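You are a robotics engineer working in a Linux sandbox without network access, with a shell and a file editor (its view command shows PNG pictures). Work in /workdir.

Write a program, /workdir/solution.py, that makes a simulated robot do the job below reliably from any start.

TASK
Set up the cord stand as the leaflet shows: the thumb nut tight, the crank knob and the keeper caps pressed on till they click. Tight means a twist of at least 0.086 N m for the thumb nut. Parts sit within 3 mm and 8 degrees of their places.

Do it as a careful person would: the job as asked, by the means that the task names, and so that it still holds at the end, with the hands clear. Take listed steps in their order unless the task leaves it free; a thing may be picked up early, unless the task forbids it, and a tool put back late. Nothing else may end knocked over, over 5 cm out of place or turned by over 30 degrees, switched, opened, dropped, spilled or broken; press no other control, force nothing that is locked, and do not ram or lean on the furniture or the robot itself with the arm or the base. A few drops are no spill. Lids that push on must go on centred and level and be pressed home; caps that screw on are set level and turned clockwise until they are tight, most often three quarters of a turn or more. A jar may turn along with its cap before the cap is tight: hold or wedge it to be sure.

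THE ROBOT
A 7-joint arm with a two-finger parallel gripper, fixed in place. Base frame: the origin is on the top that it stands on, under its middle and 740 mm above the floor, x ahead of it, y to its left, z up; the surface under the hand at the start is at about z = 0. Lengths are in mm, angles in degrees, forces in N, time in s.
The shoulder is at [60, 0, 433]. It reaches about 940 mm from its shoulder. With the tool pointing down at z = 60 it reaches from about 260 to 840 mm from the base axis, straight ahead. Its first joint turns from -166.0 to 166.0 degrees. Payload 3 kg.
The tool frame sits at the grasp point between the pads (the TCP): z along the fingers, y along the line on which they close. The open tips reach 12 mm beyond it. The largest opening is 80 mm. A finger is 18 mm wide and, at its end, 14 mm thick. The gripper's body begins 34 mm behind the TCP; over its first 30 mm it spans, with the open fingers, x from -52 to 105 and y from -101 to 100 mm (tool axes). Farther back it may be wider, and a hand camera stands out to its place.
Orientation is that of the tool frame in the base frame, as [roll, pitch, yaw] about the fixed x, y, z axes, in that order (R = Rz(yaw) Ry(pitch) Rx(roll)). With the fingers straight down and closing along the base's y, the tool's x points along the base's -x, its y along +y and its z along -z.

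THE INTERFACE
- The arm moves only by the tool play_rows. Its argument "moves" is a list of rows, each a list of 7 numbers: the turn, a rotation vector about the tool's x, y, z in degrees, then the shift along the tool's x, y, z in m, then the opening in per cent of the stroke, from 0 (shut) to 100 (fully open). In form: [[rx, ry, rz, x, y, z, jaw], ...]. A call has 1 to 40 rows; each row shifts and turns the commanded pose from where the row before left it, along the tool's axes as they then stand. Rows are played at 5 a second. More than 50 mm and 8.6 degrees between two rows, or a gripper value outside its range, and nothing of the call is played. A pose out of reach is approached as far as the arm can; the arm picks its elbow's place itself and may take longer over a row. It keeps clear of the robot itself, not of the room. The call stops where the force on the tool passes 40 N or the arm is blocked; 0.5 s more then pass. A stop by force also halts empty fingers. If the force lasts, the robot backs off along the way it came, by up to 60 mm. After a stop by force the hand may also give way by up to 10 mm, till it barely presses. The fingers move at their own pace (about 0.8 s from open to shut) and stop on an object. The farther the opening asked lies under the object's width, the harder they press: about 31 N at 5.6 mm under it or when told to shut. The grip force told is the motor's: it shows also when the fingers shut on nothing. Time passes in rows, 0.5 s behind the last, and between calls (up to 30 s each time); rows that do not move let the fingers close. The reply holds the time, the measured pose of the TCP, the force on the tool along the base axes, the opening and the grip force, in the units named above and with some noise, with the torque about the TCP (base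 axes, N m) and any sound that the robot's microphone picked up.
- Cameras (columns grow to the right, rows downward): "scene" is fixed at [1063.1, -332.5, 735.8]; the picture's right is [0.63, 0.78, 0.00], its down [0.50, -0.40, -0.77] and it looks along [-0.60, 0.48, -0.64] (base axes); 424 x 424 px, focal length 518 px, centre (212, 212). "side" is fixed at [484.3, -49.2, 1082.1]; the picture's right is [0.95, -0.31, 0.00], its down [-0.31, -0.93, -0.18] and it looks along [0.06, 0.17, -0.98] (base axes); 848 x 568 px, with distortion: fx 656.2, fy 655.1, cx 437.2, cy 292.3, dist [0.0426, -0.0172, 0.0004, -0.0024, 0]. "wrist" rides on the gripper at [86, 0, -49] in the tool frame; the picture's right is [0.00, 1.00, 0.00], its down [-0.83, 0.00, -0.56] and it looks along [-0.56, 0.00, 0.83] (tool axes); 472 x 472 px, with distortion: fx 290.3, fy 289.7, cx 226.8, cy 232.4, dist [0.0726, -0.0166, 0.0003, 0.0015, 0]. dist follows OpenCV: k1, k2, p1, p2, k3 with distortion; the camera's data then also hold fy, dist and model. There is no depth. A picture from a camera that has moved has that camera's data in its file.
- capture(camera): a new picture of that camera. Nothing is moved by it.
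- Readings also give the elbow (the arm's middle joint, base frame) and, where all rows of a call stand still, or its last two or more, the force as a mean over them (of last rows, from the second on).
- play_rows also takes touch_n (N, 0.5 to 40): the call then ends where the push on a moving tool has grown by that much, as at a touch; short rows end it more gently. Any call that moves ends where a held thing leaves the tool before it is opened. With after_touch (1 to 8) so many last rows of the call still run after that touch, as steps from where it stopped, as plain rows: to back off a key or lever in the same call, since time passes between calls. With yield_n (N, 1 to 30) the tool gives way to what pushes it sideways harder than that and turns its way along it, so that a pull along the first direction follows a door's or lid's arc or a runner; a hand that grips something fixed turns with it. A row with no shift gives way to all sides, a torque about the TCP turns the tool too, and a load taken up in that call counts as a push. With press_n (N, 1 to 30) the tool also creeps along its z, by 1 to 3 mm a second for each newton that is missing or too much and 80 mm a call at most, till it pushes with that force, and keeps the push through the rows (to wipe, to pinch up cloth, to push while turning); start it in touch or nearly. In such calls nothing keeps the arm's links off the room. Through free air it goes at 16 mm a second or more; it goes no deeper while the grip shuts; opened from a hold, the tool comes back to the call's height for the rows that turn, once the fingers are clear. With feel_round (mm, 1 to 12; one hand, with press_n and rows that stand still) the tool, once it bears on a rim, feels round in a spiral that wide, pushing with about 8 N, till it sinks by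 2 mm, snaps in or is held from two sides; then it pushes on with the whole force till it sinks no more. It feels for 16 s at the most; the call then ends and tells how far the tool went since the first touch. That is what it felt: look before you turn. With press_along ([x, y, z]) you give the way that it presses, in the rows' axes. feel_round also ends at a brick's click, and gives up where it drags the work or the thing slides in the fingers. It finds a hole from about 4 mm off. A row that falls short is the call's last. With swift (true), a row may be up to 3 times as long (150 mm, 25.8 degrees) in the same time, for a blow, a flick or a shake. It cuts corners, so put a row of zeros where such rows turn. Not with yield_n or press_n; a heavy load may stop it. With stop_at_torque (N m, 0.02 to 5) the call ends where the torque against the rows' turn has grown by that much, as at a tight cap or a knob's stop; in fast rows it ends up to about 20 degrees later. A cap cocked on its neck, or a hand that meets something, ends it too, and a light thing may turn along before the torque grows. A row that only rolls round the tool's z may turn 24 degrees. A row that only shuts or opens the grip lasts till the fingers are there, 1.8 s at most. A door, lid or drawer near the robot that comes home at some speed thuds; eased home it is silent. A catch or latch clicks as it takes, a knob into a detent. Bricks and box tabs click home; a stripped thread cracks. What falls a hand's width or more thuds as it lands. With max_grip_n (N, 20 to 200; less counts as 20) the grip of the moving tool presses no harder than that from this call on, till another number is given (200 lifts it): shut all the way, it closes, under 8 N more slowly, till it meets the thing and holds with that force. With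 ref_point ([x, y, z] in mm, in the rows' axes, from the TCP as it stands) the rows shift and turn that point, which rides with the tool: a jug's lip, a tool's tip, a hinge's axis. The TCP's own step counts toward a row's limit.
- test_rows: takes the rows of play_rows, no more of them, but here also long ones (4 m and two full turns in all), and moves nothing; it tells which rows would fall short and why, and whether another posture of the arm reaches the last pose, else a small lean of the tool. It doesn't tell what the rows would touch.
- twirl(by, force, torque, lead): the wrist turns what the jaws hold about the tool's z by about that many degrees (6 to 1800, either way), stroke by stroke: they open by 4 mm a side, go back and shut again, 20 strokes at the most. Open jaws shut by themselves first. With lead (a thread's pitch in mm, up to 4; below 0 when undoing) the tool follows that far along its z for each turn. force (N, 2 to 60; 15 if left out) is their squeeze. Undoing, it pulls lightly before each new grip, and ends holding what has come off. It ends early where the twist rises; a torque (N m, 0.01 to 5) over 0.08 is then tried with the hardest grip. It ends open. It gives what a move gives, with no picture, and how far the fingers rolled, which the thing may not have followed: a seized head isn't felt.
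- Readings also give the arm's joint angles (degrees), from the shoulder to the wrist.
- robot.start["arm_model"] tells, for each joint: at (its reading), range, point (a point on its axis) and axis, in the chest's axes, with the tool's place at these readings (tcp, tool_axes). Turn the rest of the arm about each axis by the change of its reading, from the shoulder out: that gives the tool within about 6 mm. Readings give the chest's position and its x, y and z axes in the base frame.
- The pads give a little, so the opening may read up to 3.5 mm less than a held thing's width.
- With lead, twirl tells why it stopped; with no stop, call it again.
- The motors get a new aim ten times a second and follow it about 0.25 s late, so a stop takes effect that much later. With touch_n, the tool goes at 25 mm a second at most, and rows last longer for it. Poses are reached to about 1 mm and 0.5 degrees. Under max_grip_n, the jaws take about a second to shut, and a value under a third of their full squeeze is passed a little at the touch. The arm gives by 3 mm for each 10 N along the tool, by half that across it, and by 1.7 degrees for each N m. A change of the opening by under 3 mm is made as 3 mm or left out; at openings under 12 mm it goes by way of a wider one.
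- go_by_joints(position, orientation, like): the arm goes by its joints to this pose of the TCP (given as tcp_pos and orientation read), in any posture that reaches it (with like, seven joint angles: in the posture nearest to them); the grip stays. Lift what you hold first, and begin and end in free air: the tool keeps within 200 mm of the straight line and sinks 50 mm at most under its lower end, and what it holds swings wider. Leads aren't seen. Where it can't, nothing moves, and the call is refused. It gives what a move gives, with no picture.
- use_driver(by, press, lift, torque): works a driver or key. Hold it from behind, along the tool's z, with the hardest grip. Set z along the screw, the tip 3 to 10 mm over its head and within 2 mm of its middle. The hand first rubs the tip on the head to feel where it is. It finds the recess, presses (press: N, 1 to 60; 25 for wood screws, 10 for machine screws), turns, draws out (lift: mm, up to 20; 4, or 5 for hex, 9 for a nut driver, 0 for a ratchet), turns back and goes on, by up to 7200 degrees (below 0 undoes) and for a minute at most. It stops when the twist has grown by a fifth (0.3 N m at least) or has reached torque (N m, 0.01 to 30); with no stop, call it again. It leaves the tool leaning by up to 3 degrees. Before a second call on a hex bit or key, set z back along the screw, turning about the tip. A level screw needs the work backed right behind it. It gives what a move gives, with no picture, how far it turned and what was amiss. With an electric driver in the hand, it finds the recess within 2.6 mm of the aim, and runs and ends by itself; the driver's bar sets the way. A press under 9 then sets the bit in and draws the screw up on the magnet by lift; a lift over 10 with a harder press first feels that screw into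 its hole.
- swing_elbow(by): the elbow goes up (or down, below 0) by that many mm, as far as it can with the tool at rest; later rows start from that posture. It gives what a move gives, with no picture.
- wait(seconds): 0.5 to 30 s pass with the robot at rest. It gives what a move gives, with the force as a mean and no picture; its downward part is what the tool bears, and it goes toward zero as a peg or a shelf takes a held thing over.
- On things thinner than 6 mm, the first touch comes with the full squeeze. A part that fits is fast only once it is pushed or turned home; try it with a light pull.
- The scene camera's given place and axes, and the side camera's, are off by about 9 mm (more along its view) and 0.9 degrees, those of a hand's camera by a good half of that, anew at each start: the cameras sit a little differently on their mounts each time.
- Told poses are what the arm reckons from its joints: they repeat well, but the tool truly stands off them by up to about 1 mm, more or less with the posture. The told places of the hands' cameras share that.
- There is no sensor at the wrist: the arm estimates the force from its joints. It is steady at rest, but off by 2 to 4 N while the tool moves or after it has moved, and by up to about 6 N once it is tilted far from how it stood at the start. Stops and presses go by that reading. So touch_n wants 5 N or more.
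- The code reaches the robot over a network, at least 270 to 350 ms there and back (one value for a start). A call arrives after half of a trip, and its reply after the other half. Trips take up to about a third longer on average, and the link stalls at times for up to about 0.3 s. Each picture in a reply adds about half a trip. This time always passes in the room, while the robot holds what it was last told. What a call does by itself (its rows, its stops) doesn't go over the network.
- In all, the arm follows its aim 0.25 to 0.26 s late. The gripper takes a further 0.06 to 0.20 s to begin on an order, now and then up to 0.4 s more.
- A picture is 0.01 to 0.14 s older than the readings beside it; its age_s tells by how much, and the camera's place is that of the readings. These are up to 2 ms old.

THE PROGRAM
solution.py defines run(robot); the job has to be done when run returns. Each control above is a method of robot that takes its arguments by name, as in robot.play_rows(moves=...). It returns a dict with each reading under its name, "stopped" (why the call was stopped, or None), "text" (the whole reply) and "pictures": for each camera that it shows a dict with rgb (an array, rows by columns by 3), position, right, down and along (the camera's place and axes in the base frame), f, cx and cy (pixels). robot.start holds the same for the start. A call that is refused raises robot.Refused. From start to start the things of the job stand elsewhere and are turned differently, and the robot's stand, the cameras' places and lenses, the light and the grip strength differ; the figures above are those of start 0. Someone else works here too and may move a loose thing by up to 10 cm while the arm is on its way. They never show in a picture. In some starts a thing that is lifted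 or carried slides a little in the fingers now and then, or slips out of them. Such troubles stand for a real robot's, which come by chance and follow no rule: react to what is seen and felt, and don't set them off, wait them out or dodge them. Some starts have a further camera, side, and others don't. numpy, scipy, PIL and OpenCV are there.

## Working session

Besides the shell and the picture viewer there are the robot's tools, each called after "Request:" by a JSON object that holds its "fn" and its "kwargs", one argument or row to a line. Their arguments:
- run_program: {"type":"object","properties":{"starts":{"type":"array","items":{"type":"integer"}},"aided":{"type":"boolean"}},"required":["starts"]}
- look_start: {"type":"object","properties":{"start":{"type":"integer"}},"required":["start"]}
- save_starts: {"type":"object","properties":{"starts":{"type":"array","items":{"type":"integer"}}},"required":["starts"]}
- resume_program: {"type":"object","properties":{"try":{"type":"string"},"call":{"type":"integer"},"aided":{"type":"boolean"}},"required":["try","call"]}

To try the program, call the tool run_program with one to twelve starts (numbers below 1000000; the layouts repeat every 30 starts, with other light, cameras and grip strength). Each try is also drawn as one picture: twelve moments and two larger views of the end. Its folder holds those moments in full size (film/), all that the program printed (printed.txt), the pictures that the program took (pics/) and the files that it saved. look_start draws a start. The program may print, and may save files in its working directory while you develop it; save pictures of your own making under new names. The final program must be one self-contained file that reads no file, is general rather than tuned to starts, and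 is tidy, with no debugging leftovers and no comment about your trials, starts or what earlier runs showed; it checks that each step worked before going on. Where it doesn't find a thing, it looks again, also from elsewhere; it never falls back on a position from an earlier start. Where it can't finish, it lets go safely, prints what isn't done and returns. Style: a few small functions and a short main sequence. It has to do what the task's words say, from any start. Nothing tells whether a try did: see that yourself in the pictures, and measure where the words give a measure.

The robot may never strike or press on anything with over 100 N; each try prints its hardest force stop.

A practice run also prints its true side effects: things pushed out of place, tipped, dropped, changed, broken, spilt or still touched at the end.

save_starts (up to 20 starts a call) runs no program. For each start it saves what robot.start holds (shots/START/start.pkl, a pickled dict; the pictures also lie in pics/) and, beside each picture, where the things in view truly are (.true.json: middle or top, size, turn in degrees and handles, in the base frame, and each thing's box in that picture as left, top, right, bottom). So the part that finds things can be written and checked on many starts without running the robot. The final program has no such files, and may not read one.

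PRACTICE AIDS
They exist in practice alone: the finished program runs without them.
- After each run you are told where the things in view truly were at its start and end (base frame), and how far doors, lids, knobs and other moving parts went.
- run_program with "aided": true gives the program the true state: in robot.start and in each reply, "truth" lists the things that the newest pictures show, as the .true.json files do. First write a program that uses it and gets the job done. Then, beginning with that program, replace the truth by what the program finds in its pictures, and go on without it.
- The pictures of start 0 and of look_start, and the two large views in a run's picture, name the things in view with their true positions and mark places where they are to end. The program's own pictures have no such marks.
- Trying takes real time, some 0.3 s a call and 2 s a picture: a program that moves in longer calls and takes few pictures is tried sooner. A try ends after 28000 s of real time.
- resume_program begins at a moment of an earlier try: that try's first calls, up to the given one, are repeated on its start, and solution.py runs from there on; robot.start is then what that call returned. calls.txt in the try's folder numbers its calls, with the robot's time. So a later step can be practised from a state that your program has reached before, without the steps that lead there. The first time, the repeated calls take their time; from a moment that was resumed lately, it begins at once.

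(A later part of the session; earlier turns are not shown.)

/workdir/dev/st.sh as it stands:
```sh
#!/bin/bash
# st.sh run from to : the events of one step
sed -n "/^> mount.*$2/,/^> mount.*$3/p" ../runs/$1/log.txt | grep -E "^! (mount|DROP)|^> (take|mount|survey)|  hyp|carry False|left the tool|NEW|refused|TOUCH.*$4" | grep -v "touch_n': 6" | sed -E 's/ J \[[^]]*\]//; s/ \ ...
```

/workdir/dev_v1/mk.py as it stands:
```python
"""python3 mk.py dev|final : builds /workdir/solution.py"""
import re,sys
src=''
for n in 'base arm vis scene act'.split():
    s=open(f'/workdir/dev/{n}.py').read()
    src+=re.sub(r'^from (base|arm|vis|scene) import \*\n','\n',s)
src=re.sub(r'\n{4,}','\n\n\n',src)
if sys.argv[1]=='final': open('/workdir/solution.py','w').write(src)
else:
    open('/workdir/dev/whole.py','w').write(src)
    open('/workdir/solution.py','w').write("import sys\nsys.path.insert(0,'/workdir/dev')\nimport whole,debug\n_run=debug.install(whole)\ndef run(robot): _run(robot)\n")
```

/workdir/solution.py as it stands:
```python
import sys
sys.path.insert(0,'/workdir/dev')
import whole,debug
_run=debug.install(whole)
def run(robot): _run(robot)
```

Request:
{"fn": "run_program", "kwargs": {
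  "starts": [101,102,107,97],
  "aided": true
}}

```text
start 101: the program ran to its end; ended at 2312 s after 1228 calls; force stops 0; side effects: none; picture: runs/048_start101/film.png
truly, at the start (base frame, mm): cord spool middle [830.0, 229.0, 33.0], turned -151.0 degrees; guide eye middle [689.0, 308.0, 33.0], turned -45.0 degrees; tension disc middle [376.0, 1.0, 19.0], turned -135.0 degrees; cord spool middle [671.0, 81.0, 34.0], turned 55.0 degrees; guide eye middle [640.0, 258.0, 33.0], turned -45.0 degrees; tension disc middle [337.0, -37.0, 19.0], turned -135.0 degrees; tension spring middle [216.0, -163.0, 8.0], turned 35.0 degrees; measuring wheel middle [415.0, -80.0, 21.0], turned -135.0 degrees; pinch roller middle [236.0, -3.0, 16.0], turned -37.0 degrees; thumb nut middle [371.0, 220.0, 7.0], turned -65.0 degrees; crank knob middle [213.0, 52.0, 8.0], turned 127.0 degrees; keeper cap middle [565.0, 434.0, 8.0], turned -31.0 degrees; keeper cap middle [558.0, 371.0, 8.0], turned -86.0 degrees; keeper cap middle [374.0, 284.0, 8.0], turned 177.0 degrees
truly, at the end (base frame, mm): cord spool middle [559.0, 209.0, 51.0], turned -51.0 degrees; guide eye middle [566.0, 120.0, 47.0], turned -135.0 degrees; tension disc middle [515.0, 112.0, 52.0], turned -135.0 degrees; cord spool middle [613.0, 156.0, 51.0], turned -29.0 degrees; guide eye middle [524.0, 163.0, 47.0], turned 45.0 degrees; tension disc middle [515.0, 112.0, 58.0], turned -105.0 degrees; tension spring middle [516.0, 111.0, 69.0], turned 80.0 degrees; measuring wheel middle [475.0, 43.0, 61.0], turned -135.0 degrees; pinch roller middle [436.0, 81.0, 56.0], turned -129.0 degrees; thumb nut middle [515.0, 112.0, 83.0], turned -114.0 degrees; crank knob middle [455.0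, 23.0, 74.0], turned -88.0 degrees; keeper cap middle [474.0, 42.0, 81.0], turned 14.0 degrees; keeper cap middle [559.0, 209.0, 88.0], turned 51.0 degrees; keeper cap middle [613.0, 156.0, 88.0], turned 177.0 degrees; cord stand base middle [517.0, 113.0, 51.0], turned -135.0 degrees; cord stand parts board middle [517.0, 113.0, 10.0], turned -135.0 degrees
guide eye: the part has slipped
tension disc: the part has slipped
spring: the part is no longer there
pinch roller: the part has slipped
measuring wheel: the part has slipped
cord spool: the fingers did not get down to the part
The cord stand is set up.

start 102: the program ran to its end; ended at 2621 s after 1387 calls; force stops 0; side effects: none; picture: runs/048_start102/film.png
truly, at the start (base frame, mm): cord spool middle [771.0, 355.0, 37.0], turned -60.0 degrees; guide eye middle [689.0, 379.0, 33.0], turned -45.0 degrees; tension disc middle [376.0, 72.0, 19.0], turned -135.0 degrees; cord spool middle [772.0, 234.0, 32.0], turned 47.0 degrees; guide eye middle [640.0, 329.0, 33.0], turned -45.0 degrees; tension disc middle [337.0, 33.0, 19.0], turned -135.0 degrees; tension spring middle [286.0, 25.0, 17.0], turned 40.0 degrees; measuring wheel middle [429.0, -20.0, 21.0], turned -14.0 degrees; pinch roller middle [232.0, -79.0, 7.0], turned 41.0 degrees; thumb nut middle [399.0, 209.0, 16.0], turned -137.0 degrees; crank knob middle [228.0, 139.0, 8.0], turned -4.0 degrees; keeper cap middle [586.0, 444.0, 8.0], turned -158.0 degrees; keeper cap middle [707.0, 423.0, 17.0], turned -176.0 degrees; keeper cap middle [465.0, 332.0, 10.0], turned 51.0 degrees; blue cloth middle [394.0, -287.0, 22.0], its own corners [[397.0, -321.0, 9.0], [298.0, -390.0, 10.0], [393.0, -363.0, 25.0], [396.0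, -176.0, 1.0]], 21% lying open; cord stand leaflet middle [681.0, -49.0, 133.0], turned -134.0 degrees
truly, at the end (base frame, mm): cord spool middle [612.0, 227.0, 51.0], turned -30.0 degrees; guide eye middle [524.0, 234.0, 47.0], turned 45.0 degrees; tension disc middle [515.0, 183.0, 52.0], turned -150.0 degrees; cord spool middle [559.0, 281.0, 51.0], turned 120.0 degrees; guide eye middle [566.0, 192.0, 47.0], turned 45.0 degrees; tension disc middle [514.0, 183.0, 58.0], turned -144.0 degrees; tension spring middle [515.0, 184.0, 69.0], turned -148.0 degrees; measuring wheel middle [474.0, 114.0, 61.0], turned -139.0 degrees; pinch roller middle [435.0, 152.0, 56.0], turned 101.0 degrees; thumb nut middle [515.0, 183.0, 83.0], turned 154.0 degrees; crank knob middle [453.0, 95.0, 74.0], turned 6.0 degrees; keeper cap middle [474.0, 114.0, 81.0], turned 112.0 degrees; keeper cap middle [613.0, 227.0, 88.0], turned -111.0 degrees; keeper cap middle [559.0, 281.0, 88.0], turned -177.0 degrees; cord stand base middle [516.0, 184.0, 51.0], turned -135.0 degrees; cord stand parts board middle [516.0, 184.0, 10.0], turned -135.0 degrees
guide eye: the part has slipped
guide eye: the fingers did not get down to the part
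guide eye: the fingers did not get down to the part
tension disc: the part has slipped
tension disc: the part is no longer there
spring: the part has slipped
thumb nut: the part has slipped
pinch roller: the part has slipped
keeper cap: the part has slipped
keeper cap: the part does not go on
The cord stand is set up.

start 107: the program ran to its end; ended at 2157 s after 1269 calls; force stops 0; side effects: none; picture: runs/048_start107/film.png
truly, at the start (base frame, mm): cord spool middle [212.0, 285.0, 37.0], turned -72.0 degrees; guide eye middle [245.0, 220.0, 33.0], turned 90.0 degrees; tension disc middle [683.0, 215.0, 19.0], turned 0.0 degrees; cord spool middle [320.0, 265.0, 37.0], turned -89.0 degrees; guide eye middle [315.0, 220.0, 33.0], turned 90.0 degrees; tension disc middle [738.0, 215.0, 19.0], turned 0.0 degrees; tension spring middle [760.0, 40.0, 8.0], turned -176.0 degrees; measuring wheel middle [713.0, 300.0, 21.0], turned 0.0 degrees; pinch roller middle [842.0, 82.0, 7.0], turned -31.0 degrees; thumb nut middle [565.0, 108.0, 11.0], turned -163.0 degrees; crank knob middle [747.0, 128.0, 17.0], turned -79.0 degrees; keeper cap middle [218.0, 101.0, 8.0], turned 125.0 degrees; keeper cap middle [302.0, 49.0, 8.0], turned -3.0 degrees; keeper cap middle [414.0, 104.0, 12.0], turned -83.0 degrees; cord stand leaflet middle [435.0, 517.0, 133.0], turned 0.0 degrees; green handle middle [90.0, 435.0, 30.0], turned 0.0 degrees
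truly, at the end (base frame, mm): cord spool middle [212.0, 285.0, 37.0], turned -72.0 degrees; guide eye middle [465.0, 265.0, 47.0], turned 0.0 degrees; tension disc middle [507.0, 235.0, 52.0], turned -15.0 degrees; cord spool middle [320.0, 265.0, 37.0], turned -89.0 degrees; guide eye middle [465.0, 205.0, 47.0], turned 0.0 degrees; tension disc middle [507.0, 235.0, 58.0], turned 0.0 degrees; tension spring middle [507.0, 234.0, 69.0], turned -12.0 degrees; measuring wheel middle [664.0, 237.0, 20.0], turned -134.0 degrees; pinch roller middle [585.0, 201.0, 56.0], turned 27.0 degrees; thumb nut middle [507.0, 235.0, 83.0], turned 5.0 degrees; crank knob middle [748.0, 126.0, 17.0], turned -40.0 degrees; keeper cap middle [218.0, 101.0, 8.0], turned 125.0 degrees; keeper cap middle [302.0, 49.0, 8.0], turned -3.0 degrees; keeper cap middle [415.0, 104.0, 12.0], turned -86.0 degrees; cord stand base middle [505.0, 235.0, 51.0], turned 0.0 degrees; cord stand parts board middle [505.0, 235.0, 10.0], turned 0.0 degrees
guide eye: the part has slipped
tension disc: the part has slipped
spring: the part has slipped
measuring wheel: the fingers did not find the part
measuring wheel: the fingers did not find the part
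measuring wheel: the fingers did not find the part
measuring wheel: the fingers did not find the part
measuring wheel: the fingers did not find the part
measuring wheel: the fingers did not find the part
measuring wheel: the fingers did not find the part
measuring wheel: the fingers did not find the part
measuring wheel: the fingers did not find the part
measuring wheel: the fingers did not find the part
Stopped: the measuring wheel could not be mounted. Not mounted: measuring wheel, crank knob, cord spool, cord spool, keeper cap, keeper cap, keeper cap

start 97: the program ran to its end; ended at 3188 s after 1669 calls; force stops 0; side effects: none; picture: runs/048_start97/film.png
truly, at the start (base frame, mm): cord spool middle [737.0, 269.0, 37.0], turned -135.0 degrees; guide eye middle [689.0, 308.0, 33.0], turned -45.0 degrees; tension disc middle [376.0, 2.0, 19.0], turned -135.0 degrees; cord spool middle [692.0, 198.0, 37.0], turned -135.0 degrees; guide eye middle [640.0, 258.0, 33.0], turned -45.0 degrees; tension disc middle [337.0, -37.0, 19.0], turned -135.0 degrees; tension spring middle [266.0, -80.0, 5.0], turned -45.0 degrees; measuring wheel middle [415.0, -80.0, 21.0], turned -135.0 degrees; pinch roller middle [180.0, 30.0, 7.0], turned -17.0 degrees; thumb nut middle [479.0, 257.0, 10.0], turned 0.0 degrees; crank knob middle [218.0, -43.0, 8.0], turned -176.0 degrees; keeper cap middle [670.0, 500.0, 8.0], turned -170.0 degrees; keeper cap middle [683.0, 397.0, 8.0], turned 13.0 degrees; keeper cap middle [383.0, 143.0, 17.0], turned -116.0 degrees; cord stand base middle [516.0, 113.0, 51.0], turned -135.0 degrees; cord stand parts board middle [516.0, 113.0, 10.0], turned -135.0 degrees
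truly, at the end (base frame, mm): cord spool middle [612.0, 156.0, 51.0], turned -120.0 degrees; guide eye middle [567.0, 120.0, 47.0], turned -135.0 degrees; tension disc middle [515.0, 112.0, 52.0], turned -150.0 degrees; cord spool middle [559.0, 210.0, 51.0], turned -90.0 degrees; guide eye middle [524.0, 163.0, 47.0], turned 45.0 degrees; tension disc middle [515.0, 112.0, 58.0], turned -105.0 degrees; tension spring middle [515.0, 112.0, 69.0], turned -52.0 degrees; measuring wheel middle [474.0, 43.0, 61.0], turned -134.0 degrees; pinch roller middle [436.0, 81.0, 56.0], turned -134.0 degrees; thumb nut middle [515.0, 112.0, 83.0], turned -86.0 degrees; crank knob middle [455.0, 23.0, 74.0], turned 23.0 degrees; keeper cap middle [559.0, 210.0, 88.0], turned -123.0 degrees; keeper cap middle [613.0, 156.0, 88.0], turned 28.0 degrees; keeper cap middle [474.0, 43.0, 81.0], turned -161.0 degrees; cord stand base middle [517.0, 113.0, 51.0], turned -135.0 degrees; cord stand parts board middle [516.0, 113.0, 10.0], turned -135.0 degrees
guide eye: the part has slipped
tension disc: the part has slipped
spring: the fingers did not find the part
spring: the fingers did not find the part
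spring: the fingers did not get down to the part
spring: the part does not stay upright
The cord stand is set up.
```

```bash
cd /workdir/dev; bash st.sh 048_start107 "measuring wheel" "NONE" | head -60; grep -n -E "DROP|NEW wheel" ../runs/048_start107/log.txt | cut -c1-150
```

```text
> mount measuring wheel 49 #600
 hyp c-11.8 m9.4 t0 @[208.2 65.2 14.6] t0 az0 e[-0.3 -0.1 6.4] tilt 0 yaw 0
> take G(c0 P([208.2 65.2 34.5] y0 l0) w24/42 lay0 h26 True) d719 rel-25 #620
! DROP measuring wheel P([ 79.4 20.1 120.7] y0 l-0) row 8/10
! mount TROUBLE the fingers did not find the part
> mount measuring wheel 49 #634
 NEW wheel [155.9 39. 24. ] 158 #640
 hyp 
 hyp c-9.7 m10.2 t23 @[158.7 40. 29.4] t23 az27 e[-2.8 -0.9 -5.4] tilt 158 yaw -158
> take G(c33 P([165.5 43.4 48.1] y27 l25) w24/42 lay2 h26 False) d671 rel2 #670
! mount TROUBLE the fingers did not find the part
> mount measuring wheel 49 #676
 hyp c-9.5 m8.0 t23 @[158.5 40. 29.1] t23 az28 e[-2.6 -0.9 -5.1] tilt 158 yaw -158
> take G(c32 P([165.2 43.6 48.2] y28 l0) w24/42 lay-23 h25 False) d671 rel4 #697
! mount TROUBLE the fingers did not find the part
> mount measuring wheel 49 #703
 NEW wheel [156.9 36. 24. ] 158 #709
 hyp c-8.6 m9.9 t23 @[159.4 37.6 29. ] t23 az32 e[-2.5 -1.6 -5. ] tilt 158 yaw -156
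> take G(c32 P([165.9 41.6 48.2] y-148 l-10) w24/42 lay13 h26 False) d671 rel187 #724
! mount TROUBLE the fingers did not find the part
> mount measuring wheel 49 #730
> survey #730
 hyp c-8.0 m9.1 t24 @[158.8 38.8 28.8] t24 az37 e[-1.9 -1.8 -4.8] tilt 157 yaw -158
> take G(c34 P([165. 43.5 48.4] y-143 l10) w24/42 lay34 h26 False) d671 rel193 #812
! mount TROUBLE the fingers did not find the part
> mount measuring wheel 49 #818
> survey #818
 NEW wheel [158.9 29.1 20. ] 174 #825
 hyp c-9.1 m10.1 t6 @[159.5 28.9 25.6] t6 az19 e[-0.7 0.2 -5.6] tilt 174 yaw -144
 travel refused P([161.6 29.6 45. ] y-161 l-30) d662 rel175
> take G(c61 P([161.6 29.6 45. ] y4 l5) w24/42 lay-1 h25 False) d662 rel-20 #906
! mount TROUBLE the fingers did not find the part
> mount measuring wheel 49 #912
> survey #912
 hyp c-7.6 m10.5 t6 @[159.3 29. 26. ] t6 az5 e[-0.4 0. -6. ] tilt 174 yaw -143
> take G(c31 P([161.3 29.2 45.4] y-175 l0) w24/42 lay6 h26 False) d661 rel161 #996
! mount TROUBLE the fingers did not find the part
> mount measuring wheel 49 #1002
> survey #1002
 hyp c-8.0 m11.3 t6 @[159.2 28.8 25.9] t6 az5 e[-0.3 0.3 -5.9] tilt 174 yaw -143
> take G(c34 P([161.2 29. 45.3] y5 l25) w24/42 lay19 h26 False) d661 rel-19 #1083
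! mount TROUBLE the fingers did not find the part
> mount measuring wheel 49 #1089
> survey #1089
 NEW wheel [157.9 23.1 20. ] 174 #1096
 hyp c-7.6 m13.3 t6 @[158.2 22.9 25.8] t6 az9 e[-0.3 0.2 -5.8] tilt 174 yaw -138
> take G(c33 P([160.1 23.2 45.2] y-171 l-20) w24/42 lay-14 h26 False) d658 rel166 #1173
! mount TROUBLE the fingers did not find the part
> mount measuring wheel 49 #1179
> survey #1179
 NEW wheel [156.9 15. 20. ] 174 #1186
 hyp c-6.0 m14.3 t6 @[157.1 14.7 26.1] t6 az6 e[-0.2 0.3 -6.1] tilt 174 yaw -135
> take G(c35 P([159.1 14.9 45.5] y6 l-20) w24/42 lay-26 h26 False) d654 rel-17 #1262
! mount TROUBLE the fingers did not find the part
122:! DROP guide eye P([-190.2  -15.1   88.4] y95 l-0) row 3/9
292:! DROP tension disc P([232.8 -19.3  52. ] y15 l-0) row 1/4
452:! DROP spring P([ 228.7 -161.9   42.1] y20 l-0) row 0/18
584:! DROP thumb nut P([  60.  -199.9   33.4] y74 l-0) row 25/26
754:! DROP measuring wheel P([ 79.4  20.1 120.7] y0 l-0) row 8/10
771:  NEW wheel [155.9  39.   24. ] 158 [call 640]
853:  NEW wheel [156.9  36.   24. ] 158 [call 709]
970:  NEW wheel [158.9  29.1  20. ] 174 [call 825]
1231:  NEW wheel [157.9  23.1  20. ] 174 [call 1096]
1314:  NEW wheel [156.9  15.   20. ] 174 [call 1186]
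```

View /workdir/runs/048_start107/film.png

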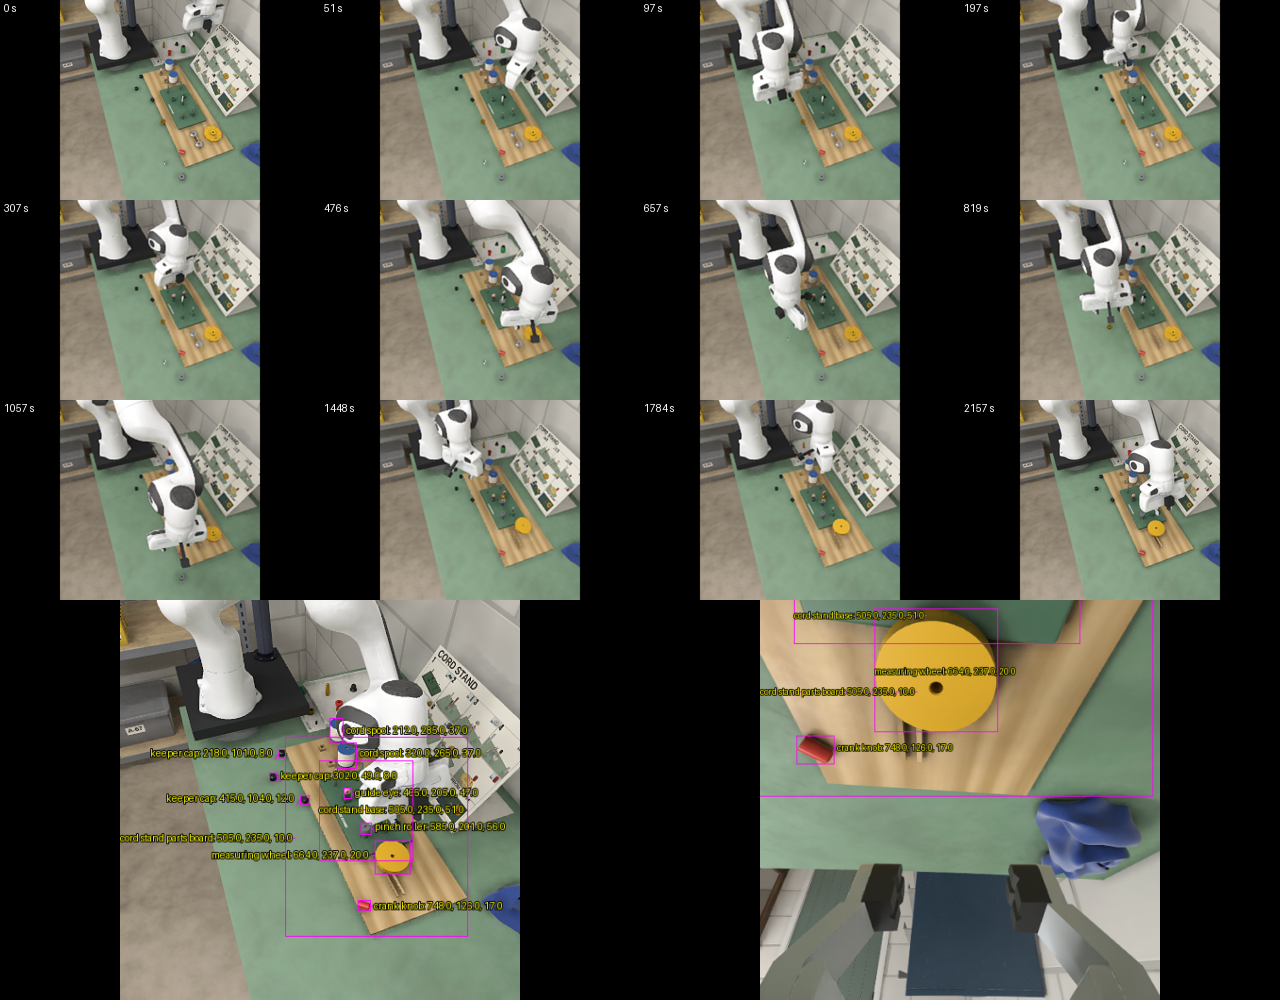

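```bash
cd /workdir/dev; echo '{}' > inject.json; python3 mk.py final; cp ../solution.py bak/final_049.py; grep -n "^from\|^import" ../solution.py; python3 -m pyflakes ../solution.py 2>&1 | head
```

```text
undefined: set() lines 1325 longest 126
eye [(0, 0, 0, 44, 8), (51, 50, -40, 40, 18), (44, 50, -32, 45, 8)]
6:import heapq
7:from collections import namedtuple
8:from functools import cache
9:from itertools import product
11:import cv2
12:import numpy as np
13:from scipy.optimize import least_squares
14:from scipy.spatial.transform import Rotation
python3.13: No module named pyflakes
```

Request:
{"fn": "run_program", "kwargs": {
  "starts": [120,121,122,123,124,125,126,127,128,129]
}}

```text
start 120: the program ran to its end; ended at 2068 s after 1059 calls; force stops 0; side effects: none; picture: runs/049_start120/film.png
truly, at the start (base frame, mm): cord spool middle [211.0, 374.0, 33.0], turned -57.0 degrees; guide eye middle [245.0, 220.0, 33.0], turned 90.0 degrees; tension disc middle [683.0, 215.0, 19.0], turned 0.0 degrees; cord spool middle [411.0, 372.0, 33.0], turned 13.0 degrees; guide eye middle [315.0, 220.0, 33.0], turned 90.0 degrees; tension disc middle [738.0, 215.0, 19.0], turned 0.0 degrees; tension spring middle [813.0, 108.0, 5.0], turned -159.0 degrees; measuring wheel middle [700.0, 338.0, 21.0], turned 167.0 degrees; pinch roller middle [776.0, 62.0, 7.0], turned -99.0 degrees; thumb nut middle [493.0, 63.0, 7.0], turned 144.0 degrees; crank knob middle [792.0, 182.0, 17.0], turned 135.0 degrees; keeper cap middle [203.0, 121.0, 17.0], turned 10.0 degrees; keeper cap middle [290.0, 57.0, 8.0], turned -156.0 degrees; keeper cap middle [574.0, 51.0, 8.0], turned 3.0 degrees; cord stand leaflet middle [483.0, 513.0, 133.0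], turned 2.0 degrees; cord stand base middle [505.0, 235.0, 51.0], turned 0.0 degrees
truly, at the end (base frame, mm): cord spool middle [407.0, 273.0, 51.0], turned -33.0 degrees; guide eye middle [466.0, 205.0, 47.0], turned -180.0 degrees; tension disc middle [508.0, 236.0, 58.0], turned 15.0 degrees; cord spool middle [407.0, 197.0, 51.0], turned 40.0 degrees; guide eye middle [466.0, 265.0, 47.0], turned -180.0 degrees; tension disc middle [507.0, 235.0, 52.0], turned 0.0 degrees; tension spring middle [507.0, 235.0, 69.0], turned -117.0 degrees; measuring wheel middle [585.0, 255.0, 61.0], turned 1.0 degrees; pinch roller middle [586.0, 201.0, 56.0], turned -129.0 degrees; thumb nut middle [508.0, 235.0, 83.0], turned 135.0 degrees; crank knob middle [613.0, 255.0, 74.0], turned -47.0 degrees; keeper cap middle [408.0, 273.0, 88.0], turned -59.0 degrees; keeper cap middle [586.0, 255.0, 81.0], turned -141.0 degrees; keeper cap middle [408.0, 197.0, 88.0], turned 33.0 degrees; cord stand base middle [506.0, 235.0, 51.0], turned 0.0 degrees; cord stand parts board middle [505.0, 235.0, 10.0], turned 0.0 degrees
tension disc: the part has slipped
cord spool: the part has slipped
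The cord stand is set up.

start 121: the program ran to its end; ended at 1651 s after 817 calls; force stops 1, the hardest at 40 N; side effects: none; picture: runs/049_start121/film.png
truly, at the start (base frame, mm): cord spool middle [402.0, -171.0, 37.0], turned 98.0 degrees; guide eye middle [270.0, -195.0, 33.0], turned 0.0 degrees; tension disc middle [265.0, -633.0, 19.0], turned -90.0 degrees; cord spool middle [380.0, -248.0, 37.0], turned 14.0 degrees; guide eye middle [270.0, -265.0, 33.0], turned 0.0 degrees; tension disc middle [265.0, -688.0, 19.0], turned -90.0 degrees; tension spring middle [147.0, -807.0, 8.0], turned 52.0 degrees; measuring wheel middle [350.0, -663.0, 21.0], turned -90.0 degrees; pinch roller middle [218.0, -692.0, 16.0], turned -75.0 degrees; thumb nut middle [104.0, -432.0, 7.0], turned 114.0 degrees; crank knob middle [177.0, -714.0, 17.0], turned 13.0 degrees; keeper cap middle [61.0, -215.0, 8.0], turned -52.0 degrees; keeper cap middle [281.0, -157.0, 17.0], turned -109.0 degrees; keeper cap middle [53.0, -466.0, 8.0], turned 77.0 degrees; cord stand base middle [285.0, -455.0, 51.0], turned -90.0 degrees; cord stand parts board middle [285.0, -455.0, 10.0], turned -90.0 degrees
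truly, at the end (base frame, mm): cord spool middle [247.0, -358.0, 51.0], turned 112.0 degrees; guide eye middle [255.0, -416.0, 47.0], turned 90.0 degrees; tension disc middle [285.0, -457.0, 52.0], turned -90.0 degrees; cord spool middle [323.0, -358.0, 51.0], turned -1.0 degrees; guide eye middle [315.0, -416.0, 47.0], turned -90.0 degrees; tension disc middle [285.0, -458.0, 58.0], turned -150.0 degrees; tension spring middle [284.0, -458.0, 69.0], turned 140.0 degrees; measuring wheel middle [305.0, -535.0, 61.0], turned -94.0 degrees; pinch roller middle [251.0, -536.0, 56.0], turned -90.0 degrees; thumb nut middle [285.0, -457.0, 83.0], turned 97.0 degrees; crank knob middle [303.0, -563.0, 74.0], turned 125.0 degrees; keeper cap middle [305.0, -535.0, 81.0], turned -152.0 degrees; keeper cap middle [247.0, -357.0, 88.0], turned -109.0 degrees; keeper cap middle [323.0, -358.0, 88.0], turned 107.0 degrees; cord stand base middle [285.0, -455.0, 51.0], turned -90.0 degrees; cord stand parts board middle [285.0, -455.0, 10.0], turned -90.0 degrees
The cord stand is set up.

start 122: the program ran to its end; ended at 1748 s after 917 calls; force stops 0; side effects: none; picture: runs/049_start122/film.png
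truly, at the start (base frame, mm): cord spool middle [779.0, 307.0, 37.0], turned 26.0 degrees; guide eye middle [689.0, 379.0, 33.0], turned -45.0 degrees; tension disc middle [376.0, 72.0, 19.0], turned -135.0 degrees; cord spool middle [674.0, 152.0, 33.0], turned -162.0 degrees; guide eye middle [640.0, 329.0, 33.0], turned -45.0 degrees; tension disc middle [337.0, 33.0, 19.0], turned -135.0 degrees; tension spring middle [247.0, 97.0, 8.0], turned -101.0 degrees; measuring wheel middle [441.0, -26.0, 21.0], turned -86.0 degrees; pinch roller middle [234.0, -34.0, 7.0], turned -42.0 degrees; thumb nut middle [348.0, 205.0, 7.0], turned -55.0 degrees; crank knob middle [279.0, 71.0, 17.0], turned -12.0 degrees; keeper cap middle [609.0, 511.0, 8.0], turned 15.0 degrees; keeper cap middle [604.0, 434.0, 17.0], turned -69.0 degrees; keeper cap middle [392.0, 222.0, 17.0], turned 47.0 degrees; cord stand base middle [516.0, 184.0, 51.0], turned -135.0 degrees; cord stand parts board middle [516.0, 184.0, 10.0], turned -135.0 degrees
truly, at the end (base frame, mm): cord spool middle [613.0, 227.0, 51.0], turned 26.0 degrees; guide eye middle [567.0, 191.0, 47.0], turned 45.0 degrees; tension disc middle [515.0, 182.0, 52.0], turned -105.0 degrees; cord spool middle [559.0, 280.0, 51.0], turned -102.0 degrees; guide eye middle [524.0, 234.0, 47.0], turned -135.0 degrees; tension disc middle [515.0, 182.0, 58.0], turned -105.0 degrees; tension spring middle [515.0, 183.0, 69.0], turned 35.0 degrees; measuring wheel middle [475.0, 113.0, 61.0], turned -133.0 degrees; pinch roller middle [436.0, 151.0, 56.0], turned -62.0 degrees; thumb nut middle [515.0, 183.0, 83.0], turned -105.0 degrees; crank knob middle [455.0, 93.0, 74.0], turned -117.0 degrees; keeper cap middle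 [474.0, 113.0, 81.0], turned 59.0 degrees; keeper cap middle [559.0, 280.0, 88.0], turned -25.0 degrees; keeper cap middle [613.0, 226.0, 88.0], turned 32.0 degrees; cord stand base middle [517.0, 184.0, 51.0], turned -135.0 degrees; cord stand parts board middle [517.0, 184.0, 10.0], turned -135.0 degrees
guide eye: the part has slipped
crank knob: the part is no longer there
The cord stand is set up.

start 123: the program ran to its end; ended at 1693 s after 835 calls; force stops 0; side effects: none; picture: runs/049_start123/film.png
truly, at the start (base frame, mm): cord spool middle [744.0, -366.0, 37.0], turned -104.0 degrees; guide eye middle [755.0, -270.0, 33.0], turned -90.0 degrees; tension disc middle [317.0, -265.0, 19.0], turned 180.0 degrees; cord spool middle [479.0, -415.0, 35.0], turned -11.0 degrees; guide eye middle [685.0, -270.0, 33.0], turned -90.0 degrees; tension disc middle [262.0, -265.0, 19.0], turned 180.0 degrees; tension spring middle [234.0, -152.0, 8.0], turned 25.0 degrees; measuring wheel middle [287.0, -350.0, 21.0], turned 180.0 degrees; pinch roller middle [239.0, -112.0, 7.0], turned -26.0 degrees; thumb nut middle [499.0, -105.0, 7.0], turned -54.0 degrees; crank knob middle [253.0, -202.0, 17.0], turned -114.0 degrees; keeper cap middle [768.0, -128.0, 8.0], turned -72.0 degrees; keeper cap middle [723.0, -83.0, 8.0], turned -3.0 degrees; keeper cap middle [628.0, -171.0, 17.0], turned -163.0 degrees; blue cloth middle [75.0, -532.0, 22.0], its own corners [[53.0, -558.0, 9.0], [-66.0, -537.0, 10.0], [21.0, -584.0, 25.0], [155.0, -454.0, 1.0]], 21% lying open; cord stand leaflet middle [466.0, -563.0, 133.0], turned 179.0 degrees
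truly, at the end (base frame, mm): cord spool middle [593.0, -323.0, 51.0], turned -119.0 degrees; guide eye middle [535.0, -316.0, 47.0], turned 179.0 degrees; tension disc middle [493.0, -285.0, 52.0], turned -165.0 degrees; cord spool middle [593.0, -247.0, 51.0], turned 121.0 degrees; guide eye middle [536.0, -255.0, 47.0], turned 0.0 degrees; tension disc middle [493.0, -285.0, 58.0], turned -135.0 degrees; tension spring middle [492.0, -285.0, 69.0], turned 11.0 degrees; measuring wheel middle [416.0, -305.0, 61.0], turned -179.0 degrees; pinch roller middle [415.0, -251.0, 56.0], turned -78.0 degrees; thumb nut middle [493.0, -285.0, 83.0], turned -99.0 degrees; crank knob middle [388.0, -306.0, 74.0], turned -125.0 degrees; keeper cap middle [415.0, -305.0, 81.0], turned 175.0 degrees; keeper cap middle [593.0, -247.0, 88.0], turned -33.0 degrees; keeper cap middle [593.0, -323.0, 88.0], turned -177.0 degrees; cord stand base middle [495.0, -285.0, 51.0], turned 180.0 degrees; cord stand parts board middle [495.0, -285.0, 10.0], turned 180.0 degrees
thumb nut: the part is no longer there
The cord stand is set up.

start 124: the program ran to its end; ended at 1855 s after 921 calls; force stops 2, the hardest at 40 N; side effects: none; picture: runs/049_start124/film.png
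truly, at the start (base frame, mm): cord spool middle [722.0, 298.0, 37.0], turned -7.0 degrees; guide eye middle [689.0, 378.0, 33.0], turned -45.0 degrees; tension disc middle [376.0, 72.0, 19.0], turned -135.0 degrees; cord spool middle [580.0, 85.0, 37.0], turned 133.0 degrees; guide eye middle [640.0, 329.0, 33.0], turned -45.0 degrees; tension disc middle [337.0, 33.0, 19.0], turned -135.0 degrees; tension spring middle [291.0, 105.0, 17.0], turned 165.0 degrees; measuring wheel middle [435.0, -42.0, 21.0], turned 120.0 degrees; pinch roller middle [230.0, -41.0, 7.0], turned -6.0 degrees; thumb nut middle [396.0, 324.0, 7.0], turned 39.0 degrees; crank knob middle [242.0, 34.0, 17.0], turned -171.0 degrees; keeper cap middle [552.0, 547.0, 8.0], turned 96.0 degrees; keeper cap middle [508.0, 517.0, 8.0], turned 87.0 degrees; keeper cap middle [291.0, 161.0, 8.0], turned -54.0 degrees; cord stand base middle [516.0, 184.0, 51.0], turned -135.0 degrees; cord stand parts board middle [516.0, 184.0, 10.0], turned -135.0 degrees
truly, at the end (base frame, mm): cord spool middle [613.0, 226.0, 51.0], turned 56.0 degrees; guide eye middle [567.0, 191.0, 47.0], turned 45.0 degrees; tension disc middle [516.0, 182.0, 52.0], turned -119.0 degrees; cord spool middle [559.0, 280.0, 51.0], turned 163.0 degrees; guide eye middle [524.0, 233.0, 47.0], turned 45.0 degrees; tension disc middle [516.0, 182.0, 58.0], turned -105.0 degrees; tension spring middle [514.0, 182.0, 69.0], turned -115.0 degrees; measuring wheel middle [475.0, 113.0, 61.0], turned -133.0 degrees; pinch roller middle [436.0, 151.0, 56.0], turned -30.0 degrees; thumb nut middle [515.0, 182.0, 83.0], turned -13.0 degrees; crank knob middle [455.0, 93.0, 74.0], turned -34.0 degrees; keeper cap middle [559.0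, 280.0, 88.0], turned 6.0 degrees; keeper cap middle [474.0, 113.0, 81.0], turned 102.0 degrees; keeper cap middle [613.0, 226.0, 88.0], turned -114.0 degrees; cord stand base middle [517.0, 184.0, 51.0], turned -135.0 degrees; cord stand parts board middle [517.0, 184.0, 10.0], turned -135.0 degrees
cord spool: the fingers did not find the part
The cord stand is set up.

start 125: the program ran to its end; ended at 1602 s after 825 calls; force stops 0; side effects: none; picture: runs/049_start125/film.png
truly, at the start (base frame, mm): cord spool middle [703.0, -326.0, 37.0], turned 143.0 degrees; guide eye middle [705.0, -270.0, 33.0], turned -90.0 degrees; tension disc middle [267.0, -265.0, 19.0], turned 180.0 degrees; cord spool middle [470.0, -402.0, 37.0], turned -172.0 degrees; guide eye middle [635.0, -270.0, 33.0], turned -90.0 degrees; tension disc middle [212.0, -265.0, 19.0], turned 180.0 degrees; tension spring middle [65.0, -193.0, 8.0], turned 121.0 degrees; measuring wheel middle [222.0, -364.0, 21.0], turned -49.0 degrees; pinch roller middle [166.0, -144.0, 12.0], turned 178.0 degrees; thumb nut middle [371.0, -120.0, 7.0], turned 12.0 degrees; crank knob middle [161.0, -271.0, 17.0], turned -50.0 degrees; keeper cap middle [700.0, -127.0, 8.0], turned -104.0 degrees; keeper cap middle [764.0, -187.0, 8.0], turned -172.0 degrees; keeper cap middle [467.0, -105.0, 8.0], turned -177.0 degrees
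truly, at the end (base frame, mm): cord spool middle [543.0, -324.0, 51.0], turned 158.0 degrees; guide eye middle [485.0, -316.0, 47.0], turned -180.0 degrees; tension disc middle [443.0, -286.0, 52.0], turned -180.0 degrees; cord spool middle [543.0, -247.0, 51.0], turned 159.0 degrees; guide eye middle [485.0, -255.0, 47.0], turned 0.0 degrees; tension disc middle [443.0, -286.0, 58.0], turned -165.0 degrees; tension spring middle [443.0, -285.0, 69.0], turned 57.0 degrees; measuring wheel middle [365.0, -305.0, 61.0], turned -177.0 degrees; pinch roller middle [365.0, -252.0, 56.0], turned -135.0 degrees; thumb nut middle [443.0, -286.0, 83.0], turned -45.0 degrees; crank knob middle [337.0, -307.0, 74.0], turned -173.0 degrees; keeper cap middle [543.0, -248.0, 88.0], turned -148.0 degrees; keeper cap middle [365.0, -306.0, 81.0], turned 82.0 degrees; keeper cap middle [543.0, -324.0, 88.0], turned 169.0 degrees; cord stand base middle [445.0, -286.0, 51.0], turned 180.0 degrees; cord stand parts board middle [445.0, -285.0, 10.0], turned 180.0 degrees
The cord stand is set up.

start 126: the program ran to its end; ended at 2057 s after 898 calls; force stops 0; side effects: none; picture: runs/049_start126/film.png
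truly, at the start (base frame, mm): cord spool middle [827.0, 287.0, 37.0], turned 95.0 degrees; guide eye middle [725.0, 343.0, 33.0], turned -45.0 degrees; tension disc middle [412.0, 37.0, 19.0], turned -135.0 degrees; cord spool middle [711.0, 248.0, 37.0], turned 18.0 degrees; guide eye middle [675.0, 294.0, 33.0], turned -45.0 degrees; tension disc middle [373.0, -2.0, 19.0], turned -135.0 degrees; tension spring middle [265.0, 29.0, 17.0], turned -109.0 degrees; measuring wheel middle [444.0, -56.0, 21.0], turned -36.0 degrees; pinch roller middle [300.0, -49.0, 7.0], turned -163.0 degrees; thumb nut middle [443.0, 185.0, 16.0], turned -136.0 degrees; crank knob middle [313.0, 25.0, 17.0], turned 51.0 degrees; keeper cap middle [736.0, 447.0, 8.0], turned 10.0 degrees; keeper cap middle [734.0, 384.0, 17.0], turned -72.0 degrees; keeper cap middle [490.0, 278.0, 8.0], turned -147.0 degrees; cord stand base middle [551.0, 149.0, 51.0], turned -135.0 degrees; cord stand parts board middle [551.0, 149.0, 10.0], turned -135.0 degrees
truly, at the end (base frame, mm): cord spool middle [595.0, 245.0, 51.0], turned 149.0 degrees; guide eye middle [602.0, 156.0, 47.0], turned 45.0 degrees; tension disc middle [550.0, 147.0, 52.0], turned -105.0 degrees; cord spool middle [648.0, 191.0, 51.0], turned 18.0 degrees; guide eye middle [559.0, 199.0, 47.0], turned 45.0 degrees; tension disc middle [550.0, 147.0, 58.0], turned -105.0 degrees; tension spring middle [550.0, 147.0, 69.0], turned -122.0 degrees; measuring wheel middle [510.0, 78.0, 61.0], turned -135.0 degrees; pinch roller middle [471.0, 116.0, 56.0], turned -133.0 degrees; thumb nut middle [551.0, 147.0, 83.0], turned -147.0 degrees; crank knob middle [490.0, 58.0, 74.0], turned 37.0 degrees; keeper cap middle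 [789.0, 530.0, 8.0], turned 9.0 degrees; keeper cap middle [648.0, 191.0, 88.0], turned -73.0 degrees; keeper cap middle [490.0, 278.0, 8.0], turned -147.0 degrees; red runner middle [923.0, 372.0, 20.0], turned -135.0 degrees; brass ferrule middle [983.0, 439.0, 27.0], turned -135.0 degrees
keeper cap: the part is no longer there
keeper cap: the hand has no room or does not reach there
keeper cap: the hand has no room or does not reach there
keeper cap: the hand has no room or does not reach there
keeper cap: the hand has no room or does not reach there
keeper cap: the hand has no room or does not reach there
keeper cap: the hand has no room or does not reach there
keeper cap: the hand has no room or does not reach there
keeper cap: the hand has no room or does not reach there
keeper cap: the hand has no room or does not reach there
Stopped: the keeper cap could not be mounted. Not mounted: keeper cap, keeper cap

start 127: the program ran to its end; ended at 2294 s after 1372 calls; force stops 0; side effects: none; picture: runs/049_start127/film.png
truly, at the start (base frame, mm): cord spool middle [737.0, 269.0, 37.0], turned -135.0 degrees; guide eye middle [689.0, 308.0, 33.0], turned -45.0 degrees; tension disc middle [376.0, 2.0, 19.0], turned -135.0 degrees; cord spool middle [692.0, 198.0, 37.0], turned -135.0 degrees; guide eye middle [640.0, 258.0, 33.0], turned -45.0 degrees; tension disc middle [337.0, -37.0, 19.0], turned -135.0 degrees; tension spring middle [266.0, -80.0, 5.0], turned -45.0 degrees; measuring wheel middle [415.0, -80.0, 21.0], turned -135.0 degrees; pinch roller middle [180.0, 30.0, 7.0], turned -17.0 degrees; thumb nut middle [479.0, 257.0, 10.0], turned 0.0 degrees; crank knob middle [218.0, -43.0, 8.0], turned -176.0 degrees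; keeper cap middle [670.0, 500.0, 8.0], turned -170.0 degrees; keeper cap middle [683.0, 397.0, 8.0], turned 13.0 degrees; keeper cap middle [383.0, 143.0, 17.0], turned -116.0 degrees; cord stand base middle [516.0, 113.0, 51.0], turned -135.0 degrees; cord stand parts board middle [516.0, 113.0, 10.0], turned -135.0 degrees
truly, at the end (base frame, mm): cord spool middle [737.0, 269.0, 37.0], turned -135.0 degrees; guide eye middle [566.0, 121.0, 47.0], turned -135.0 degrees; tension disc middle [515.0, 112.0, 52.0], turned -135.0 degrees; cord spool middle [692.0, 197.0, 37.0], turned -135.0 degrees; guide eye middle [524.0, 163.0, 47.0], turned 45.0 degrees; tension disc middle [515.0, 112.0, 58.0], turned -135.0 degrees; tension spring middle [514.0, 112.0, 69.0], turned -35.0 degrees; measuring wheel middle [415.0, -80.0, 21.0], turned -135.0 degrees; pinch roller middle [120.0, -49.0, 7.0], turned -2.0 degrees; thumb nut middle [515.0, 112.0, 83.0], turned -98.0 degrees; crank knob middle [218.0, -43.0, 8.0], turned -176.0 degrees; keeper cap middle [670.0, 500.0, 8.0], turned -170.0 degrees; keeper cap middle [683.0, 397.0, 8.0], turned 13.0 degrees; keeper cap middle [383.0, 143.0, 17.0], turned -116.0 degrees; cord stand base middle [516.0, 113.0, 51.0], turned -135.0 degrees; cord stand parts board middle [516.0, 113.0, 10.0], turned -135.0 degrees
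pinch roller: the part is no longer there
pinch roller: no pinch roller was found
pinch roller: the fingers did not find the part
pinch roller: the fingers did not find the part
pinch roller: the fingers did not find the part
pinch roller: the fingers did not find the part
pinch roller: the fingers did not find the part
pinch roller: the fingers did not find the part
pinch roller: the fingers did not find the part
pinch roller: the fingers did not find the part
Stopped: the pinch roller could not be mounted. Not mounted: pinch roller, measuring wheel, crank knob, cord spool, cord spool, keeper cap, keeper cap, keeper cap

start 128: the program ran to its end; ended at 2336 s after 1250 calls; force stops 0; side effects: none; picture: runs/049_start128/film.png
truly, at the start (base frame, mm): cord spool middle [228.0, -791.0, 37.0], turned -144.0 degrees; guide eye middle [308.0, -689.0, 33.0], turned -135.0 degrees; tension disc middle [1.0, -376.0, 19.0], turned 135.0 degrees; cord spool middle [-5.0, -565.0, 37.0], turned -128.0 degrees; guide eye middle [258.0, -640.0, 33.0], turned -135.0 degrees; tension disc middle [-37.0, -337.0, 19.0], turned 135.0 degrees; tension spring middle [21.0, -305.0, 17.0], turned -114.0 degrees; measuring wheel middle [-114.0, -455.0, 21.0], turned 39.0 degrees; pinch roller middle [42.0, -218.0, 7.0], turned 48.0 degrees; thumb nut middle [214.0, -327.0, 7.0], turned 31.0 degrees; crank knob middle [96.0, -249.0, 8.0], turned -139.0 degrees; keeper cap middle [448.0, -535.0, 8.0], turned 68.0 degrees; keeper cap middle [426.0, -586.0, 8.0], turned 33.0 degrees; keeper cap middle [274.0, -420.0, 8.0], turned 39.0 degrees; cord stand base middle [113.0, -516.0, 51.0], turned 135.0 degrees; cord stand parts board middle [113.0,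 -516.0, 10.0], turned 135.0 degrees
truly, at the end (base frame, mm): cord spool middle [209.0, -558.0, 51.0], turned 36.0 degrees; guide eye middle [163.0, -524.0, 47.0], turned -45.0 degrees; tension disc middle [112.0, -515.0, 58.0], turned 150.0 degrees; cord spool middle [156.0, -613.0, 51.0], turned -173.0 degrees; guide eye middle [120.0, -566.0, 47.0], turned 135.0 degrees; tension disc middle [112.0, -514.0, 52.0], turned -131.0 degrees; tension spring middle [111.0, -515.0, 69.0], turned -114.0 degrees; measuring wheel middle [43.0, -474.0, 61.0], turned 136.0 degrees; pinch roller middle [81.0, -436.0, 56.0], turned 83.0 degrees; thumb nut middle [112.0, -515.0, 83.0], turned -17.0 degrees; crank knob middle [23.0, -455.0, 74.0], turned -30.0 degrees; keeper cap middle [210.0, -559.0, 88.0], turned 128.0 degrees; keeper cap middle [43.0, -474.0, 81.0], turned 72.0 degrees; keeper cap middle [156.0, -612.0, 88.0], turned 9.0 degrees; cord stand base middle [113.0, -516.0, 51.0], turned 135.0 degrees; cord stand parts board middle [113.0, -516.0, 10.0], turned 135.0 degrees
guide eye: the part has slipped
tension disc: the fingers did not find the part
tension disc: the part has slipped
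cord spool: the fingers did not find the part
cord spool: the part has slipped
keeper cap: the part is no longer there
The cord stand is set up.

start 129: the program ran to its end; ended at 1826 s after 873 calls; force stops 0; side effects: none; picture: runs/049_start129/film.png
truly, at the start (base frame, mm): cord spool middle [607.0, 150.0, 37.0], turned -152.0 degrees; guide eye middle [548.0, 166.0, 33.0], turned -45.0 degrees; tension disc middle [235.0, -140.0, 19.0], turned -135.0 degrees; cord spool middle [542.0, -26.0, 37.0], turned 144.0 degrees; guide eye middle [498.0, 117.0, 33.0], turned -45.0 degrees; tension disc middle [196.0, -179.0, 19.0], turned -135.0 degrees; tension spring middle [53.0, -307.0, 8.0], turned -163.0 degrees; measuring wheel middle [274.0, -221.0, 21.0], turned -135.0 degrees; thumb nut middle [313.0, 158.0, 7.0], turned 99.0 degrees; crank knob middle [133.0, -256.0, 8.0], turned -138.0 degrees; keeper cap middle [403.0, 293.0, 8.0], turned -157.0 degrees; keeper cap middle [472.0, 286.0, 8.0], turned -69.0 degrees; keeper cap middle [424.0, 184.0, 17.0], turned 33.0 degrees; cord stand leaflet middle [518.0, -275.0, 133.0], turned -137.0 degrees; blue cloth middle [252.0, -499.0, 22.0], its own corners [[255.0, -533.0, 9.0], [157.0, -602.0, 10.0], [252.0, -575.0, 25.0], [255.0, -388.0, 1.0]], 21% lying open; cord stand base middle [375.0, -28.0, 51.0], turned -135.0 degrees
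truly, at the end (base frame, mm): cord spool middle [471.0, 14.0, 51.0], turned 159.0 degrees; guide eye middle [425.0, -21.0, 47.0], turned -135.0 degrees; tension disc middle [374.0, -30.0, 52.0], turned 31.0 degrees; cord spool middle [417.0, 68.0, 51.0], turned 159.0 degrees; guide eye middle [382.0, 21.0, 47.0], turned -135.0 degrees; tension disc middle [373.0, -30.0, 58.0], turned -90.0 degrees; tension spring middle [373.0, -30.0, 69.0], turned -111.0 degrees; measuring wheel middle [332.0, -99.0, 61.0], turned -133.0 degrees; pinch roller middle [294.0, -60.0, 56.0], turned -180.0 degrees; thumb nut middle [374.0, -30.0, 83.0], turned 44.0 degrees; crank knob middle [313.0, -119.0, 74.0], turned -102.0 degrees; keeper cap middle [333.0, -99.0, 81.0], turned -172.0 degrees; keeper cap middle [417.0, 68.0, 88.0], turned -99.0 degrees; keeper cap middle [471.0, 14.0, 88.0], turned -12.0 degrees; cord stand base middle [375.0, -28.0, 51.0], turned -135.0 degrees; cord stand parts board middle [375.0, -28.0, 10.0], turned -135.0 degrees
measuring wheel: the part has slipped
The cord stand is set up.
```

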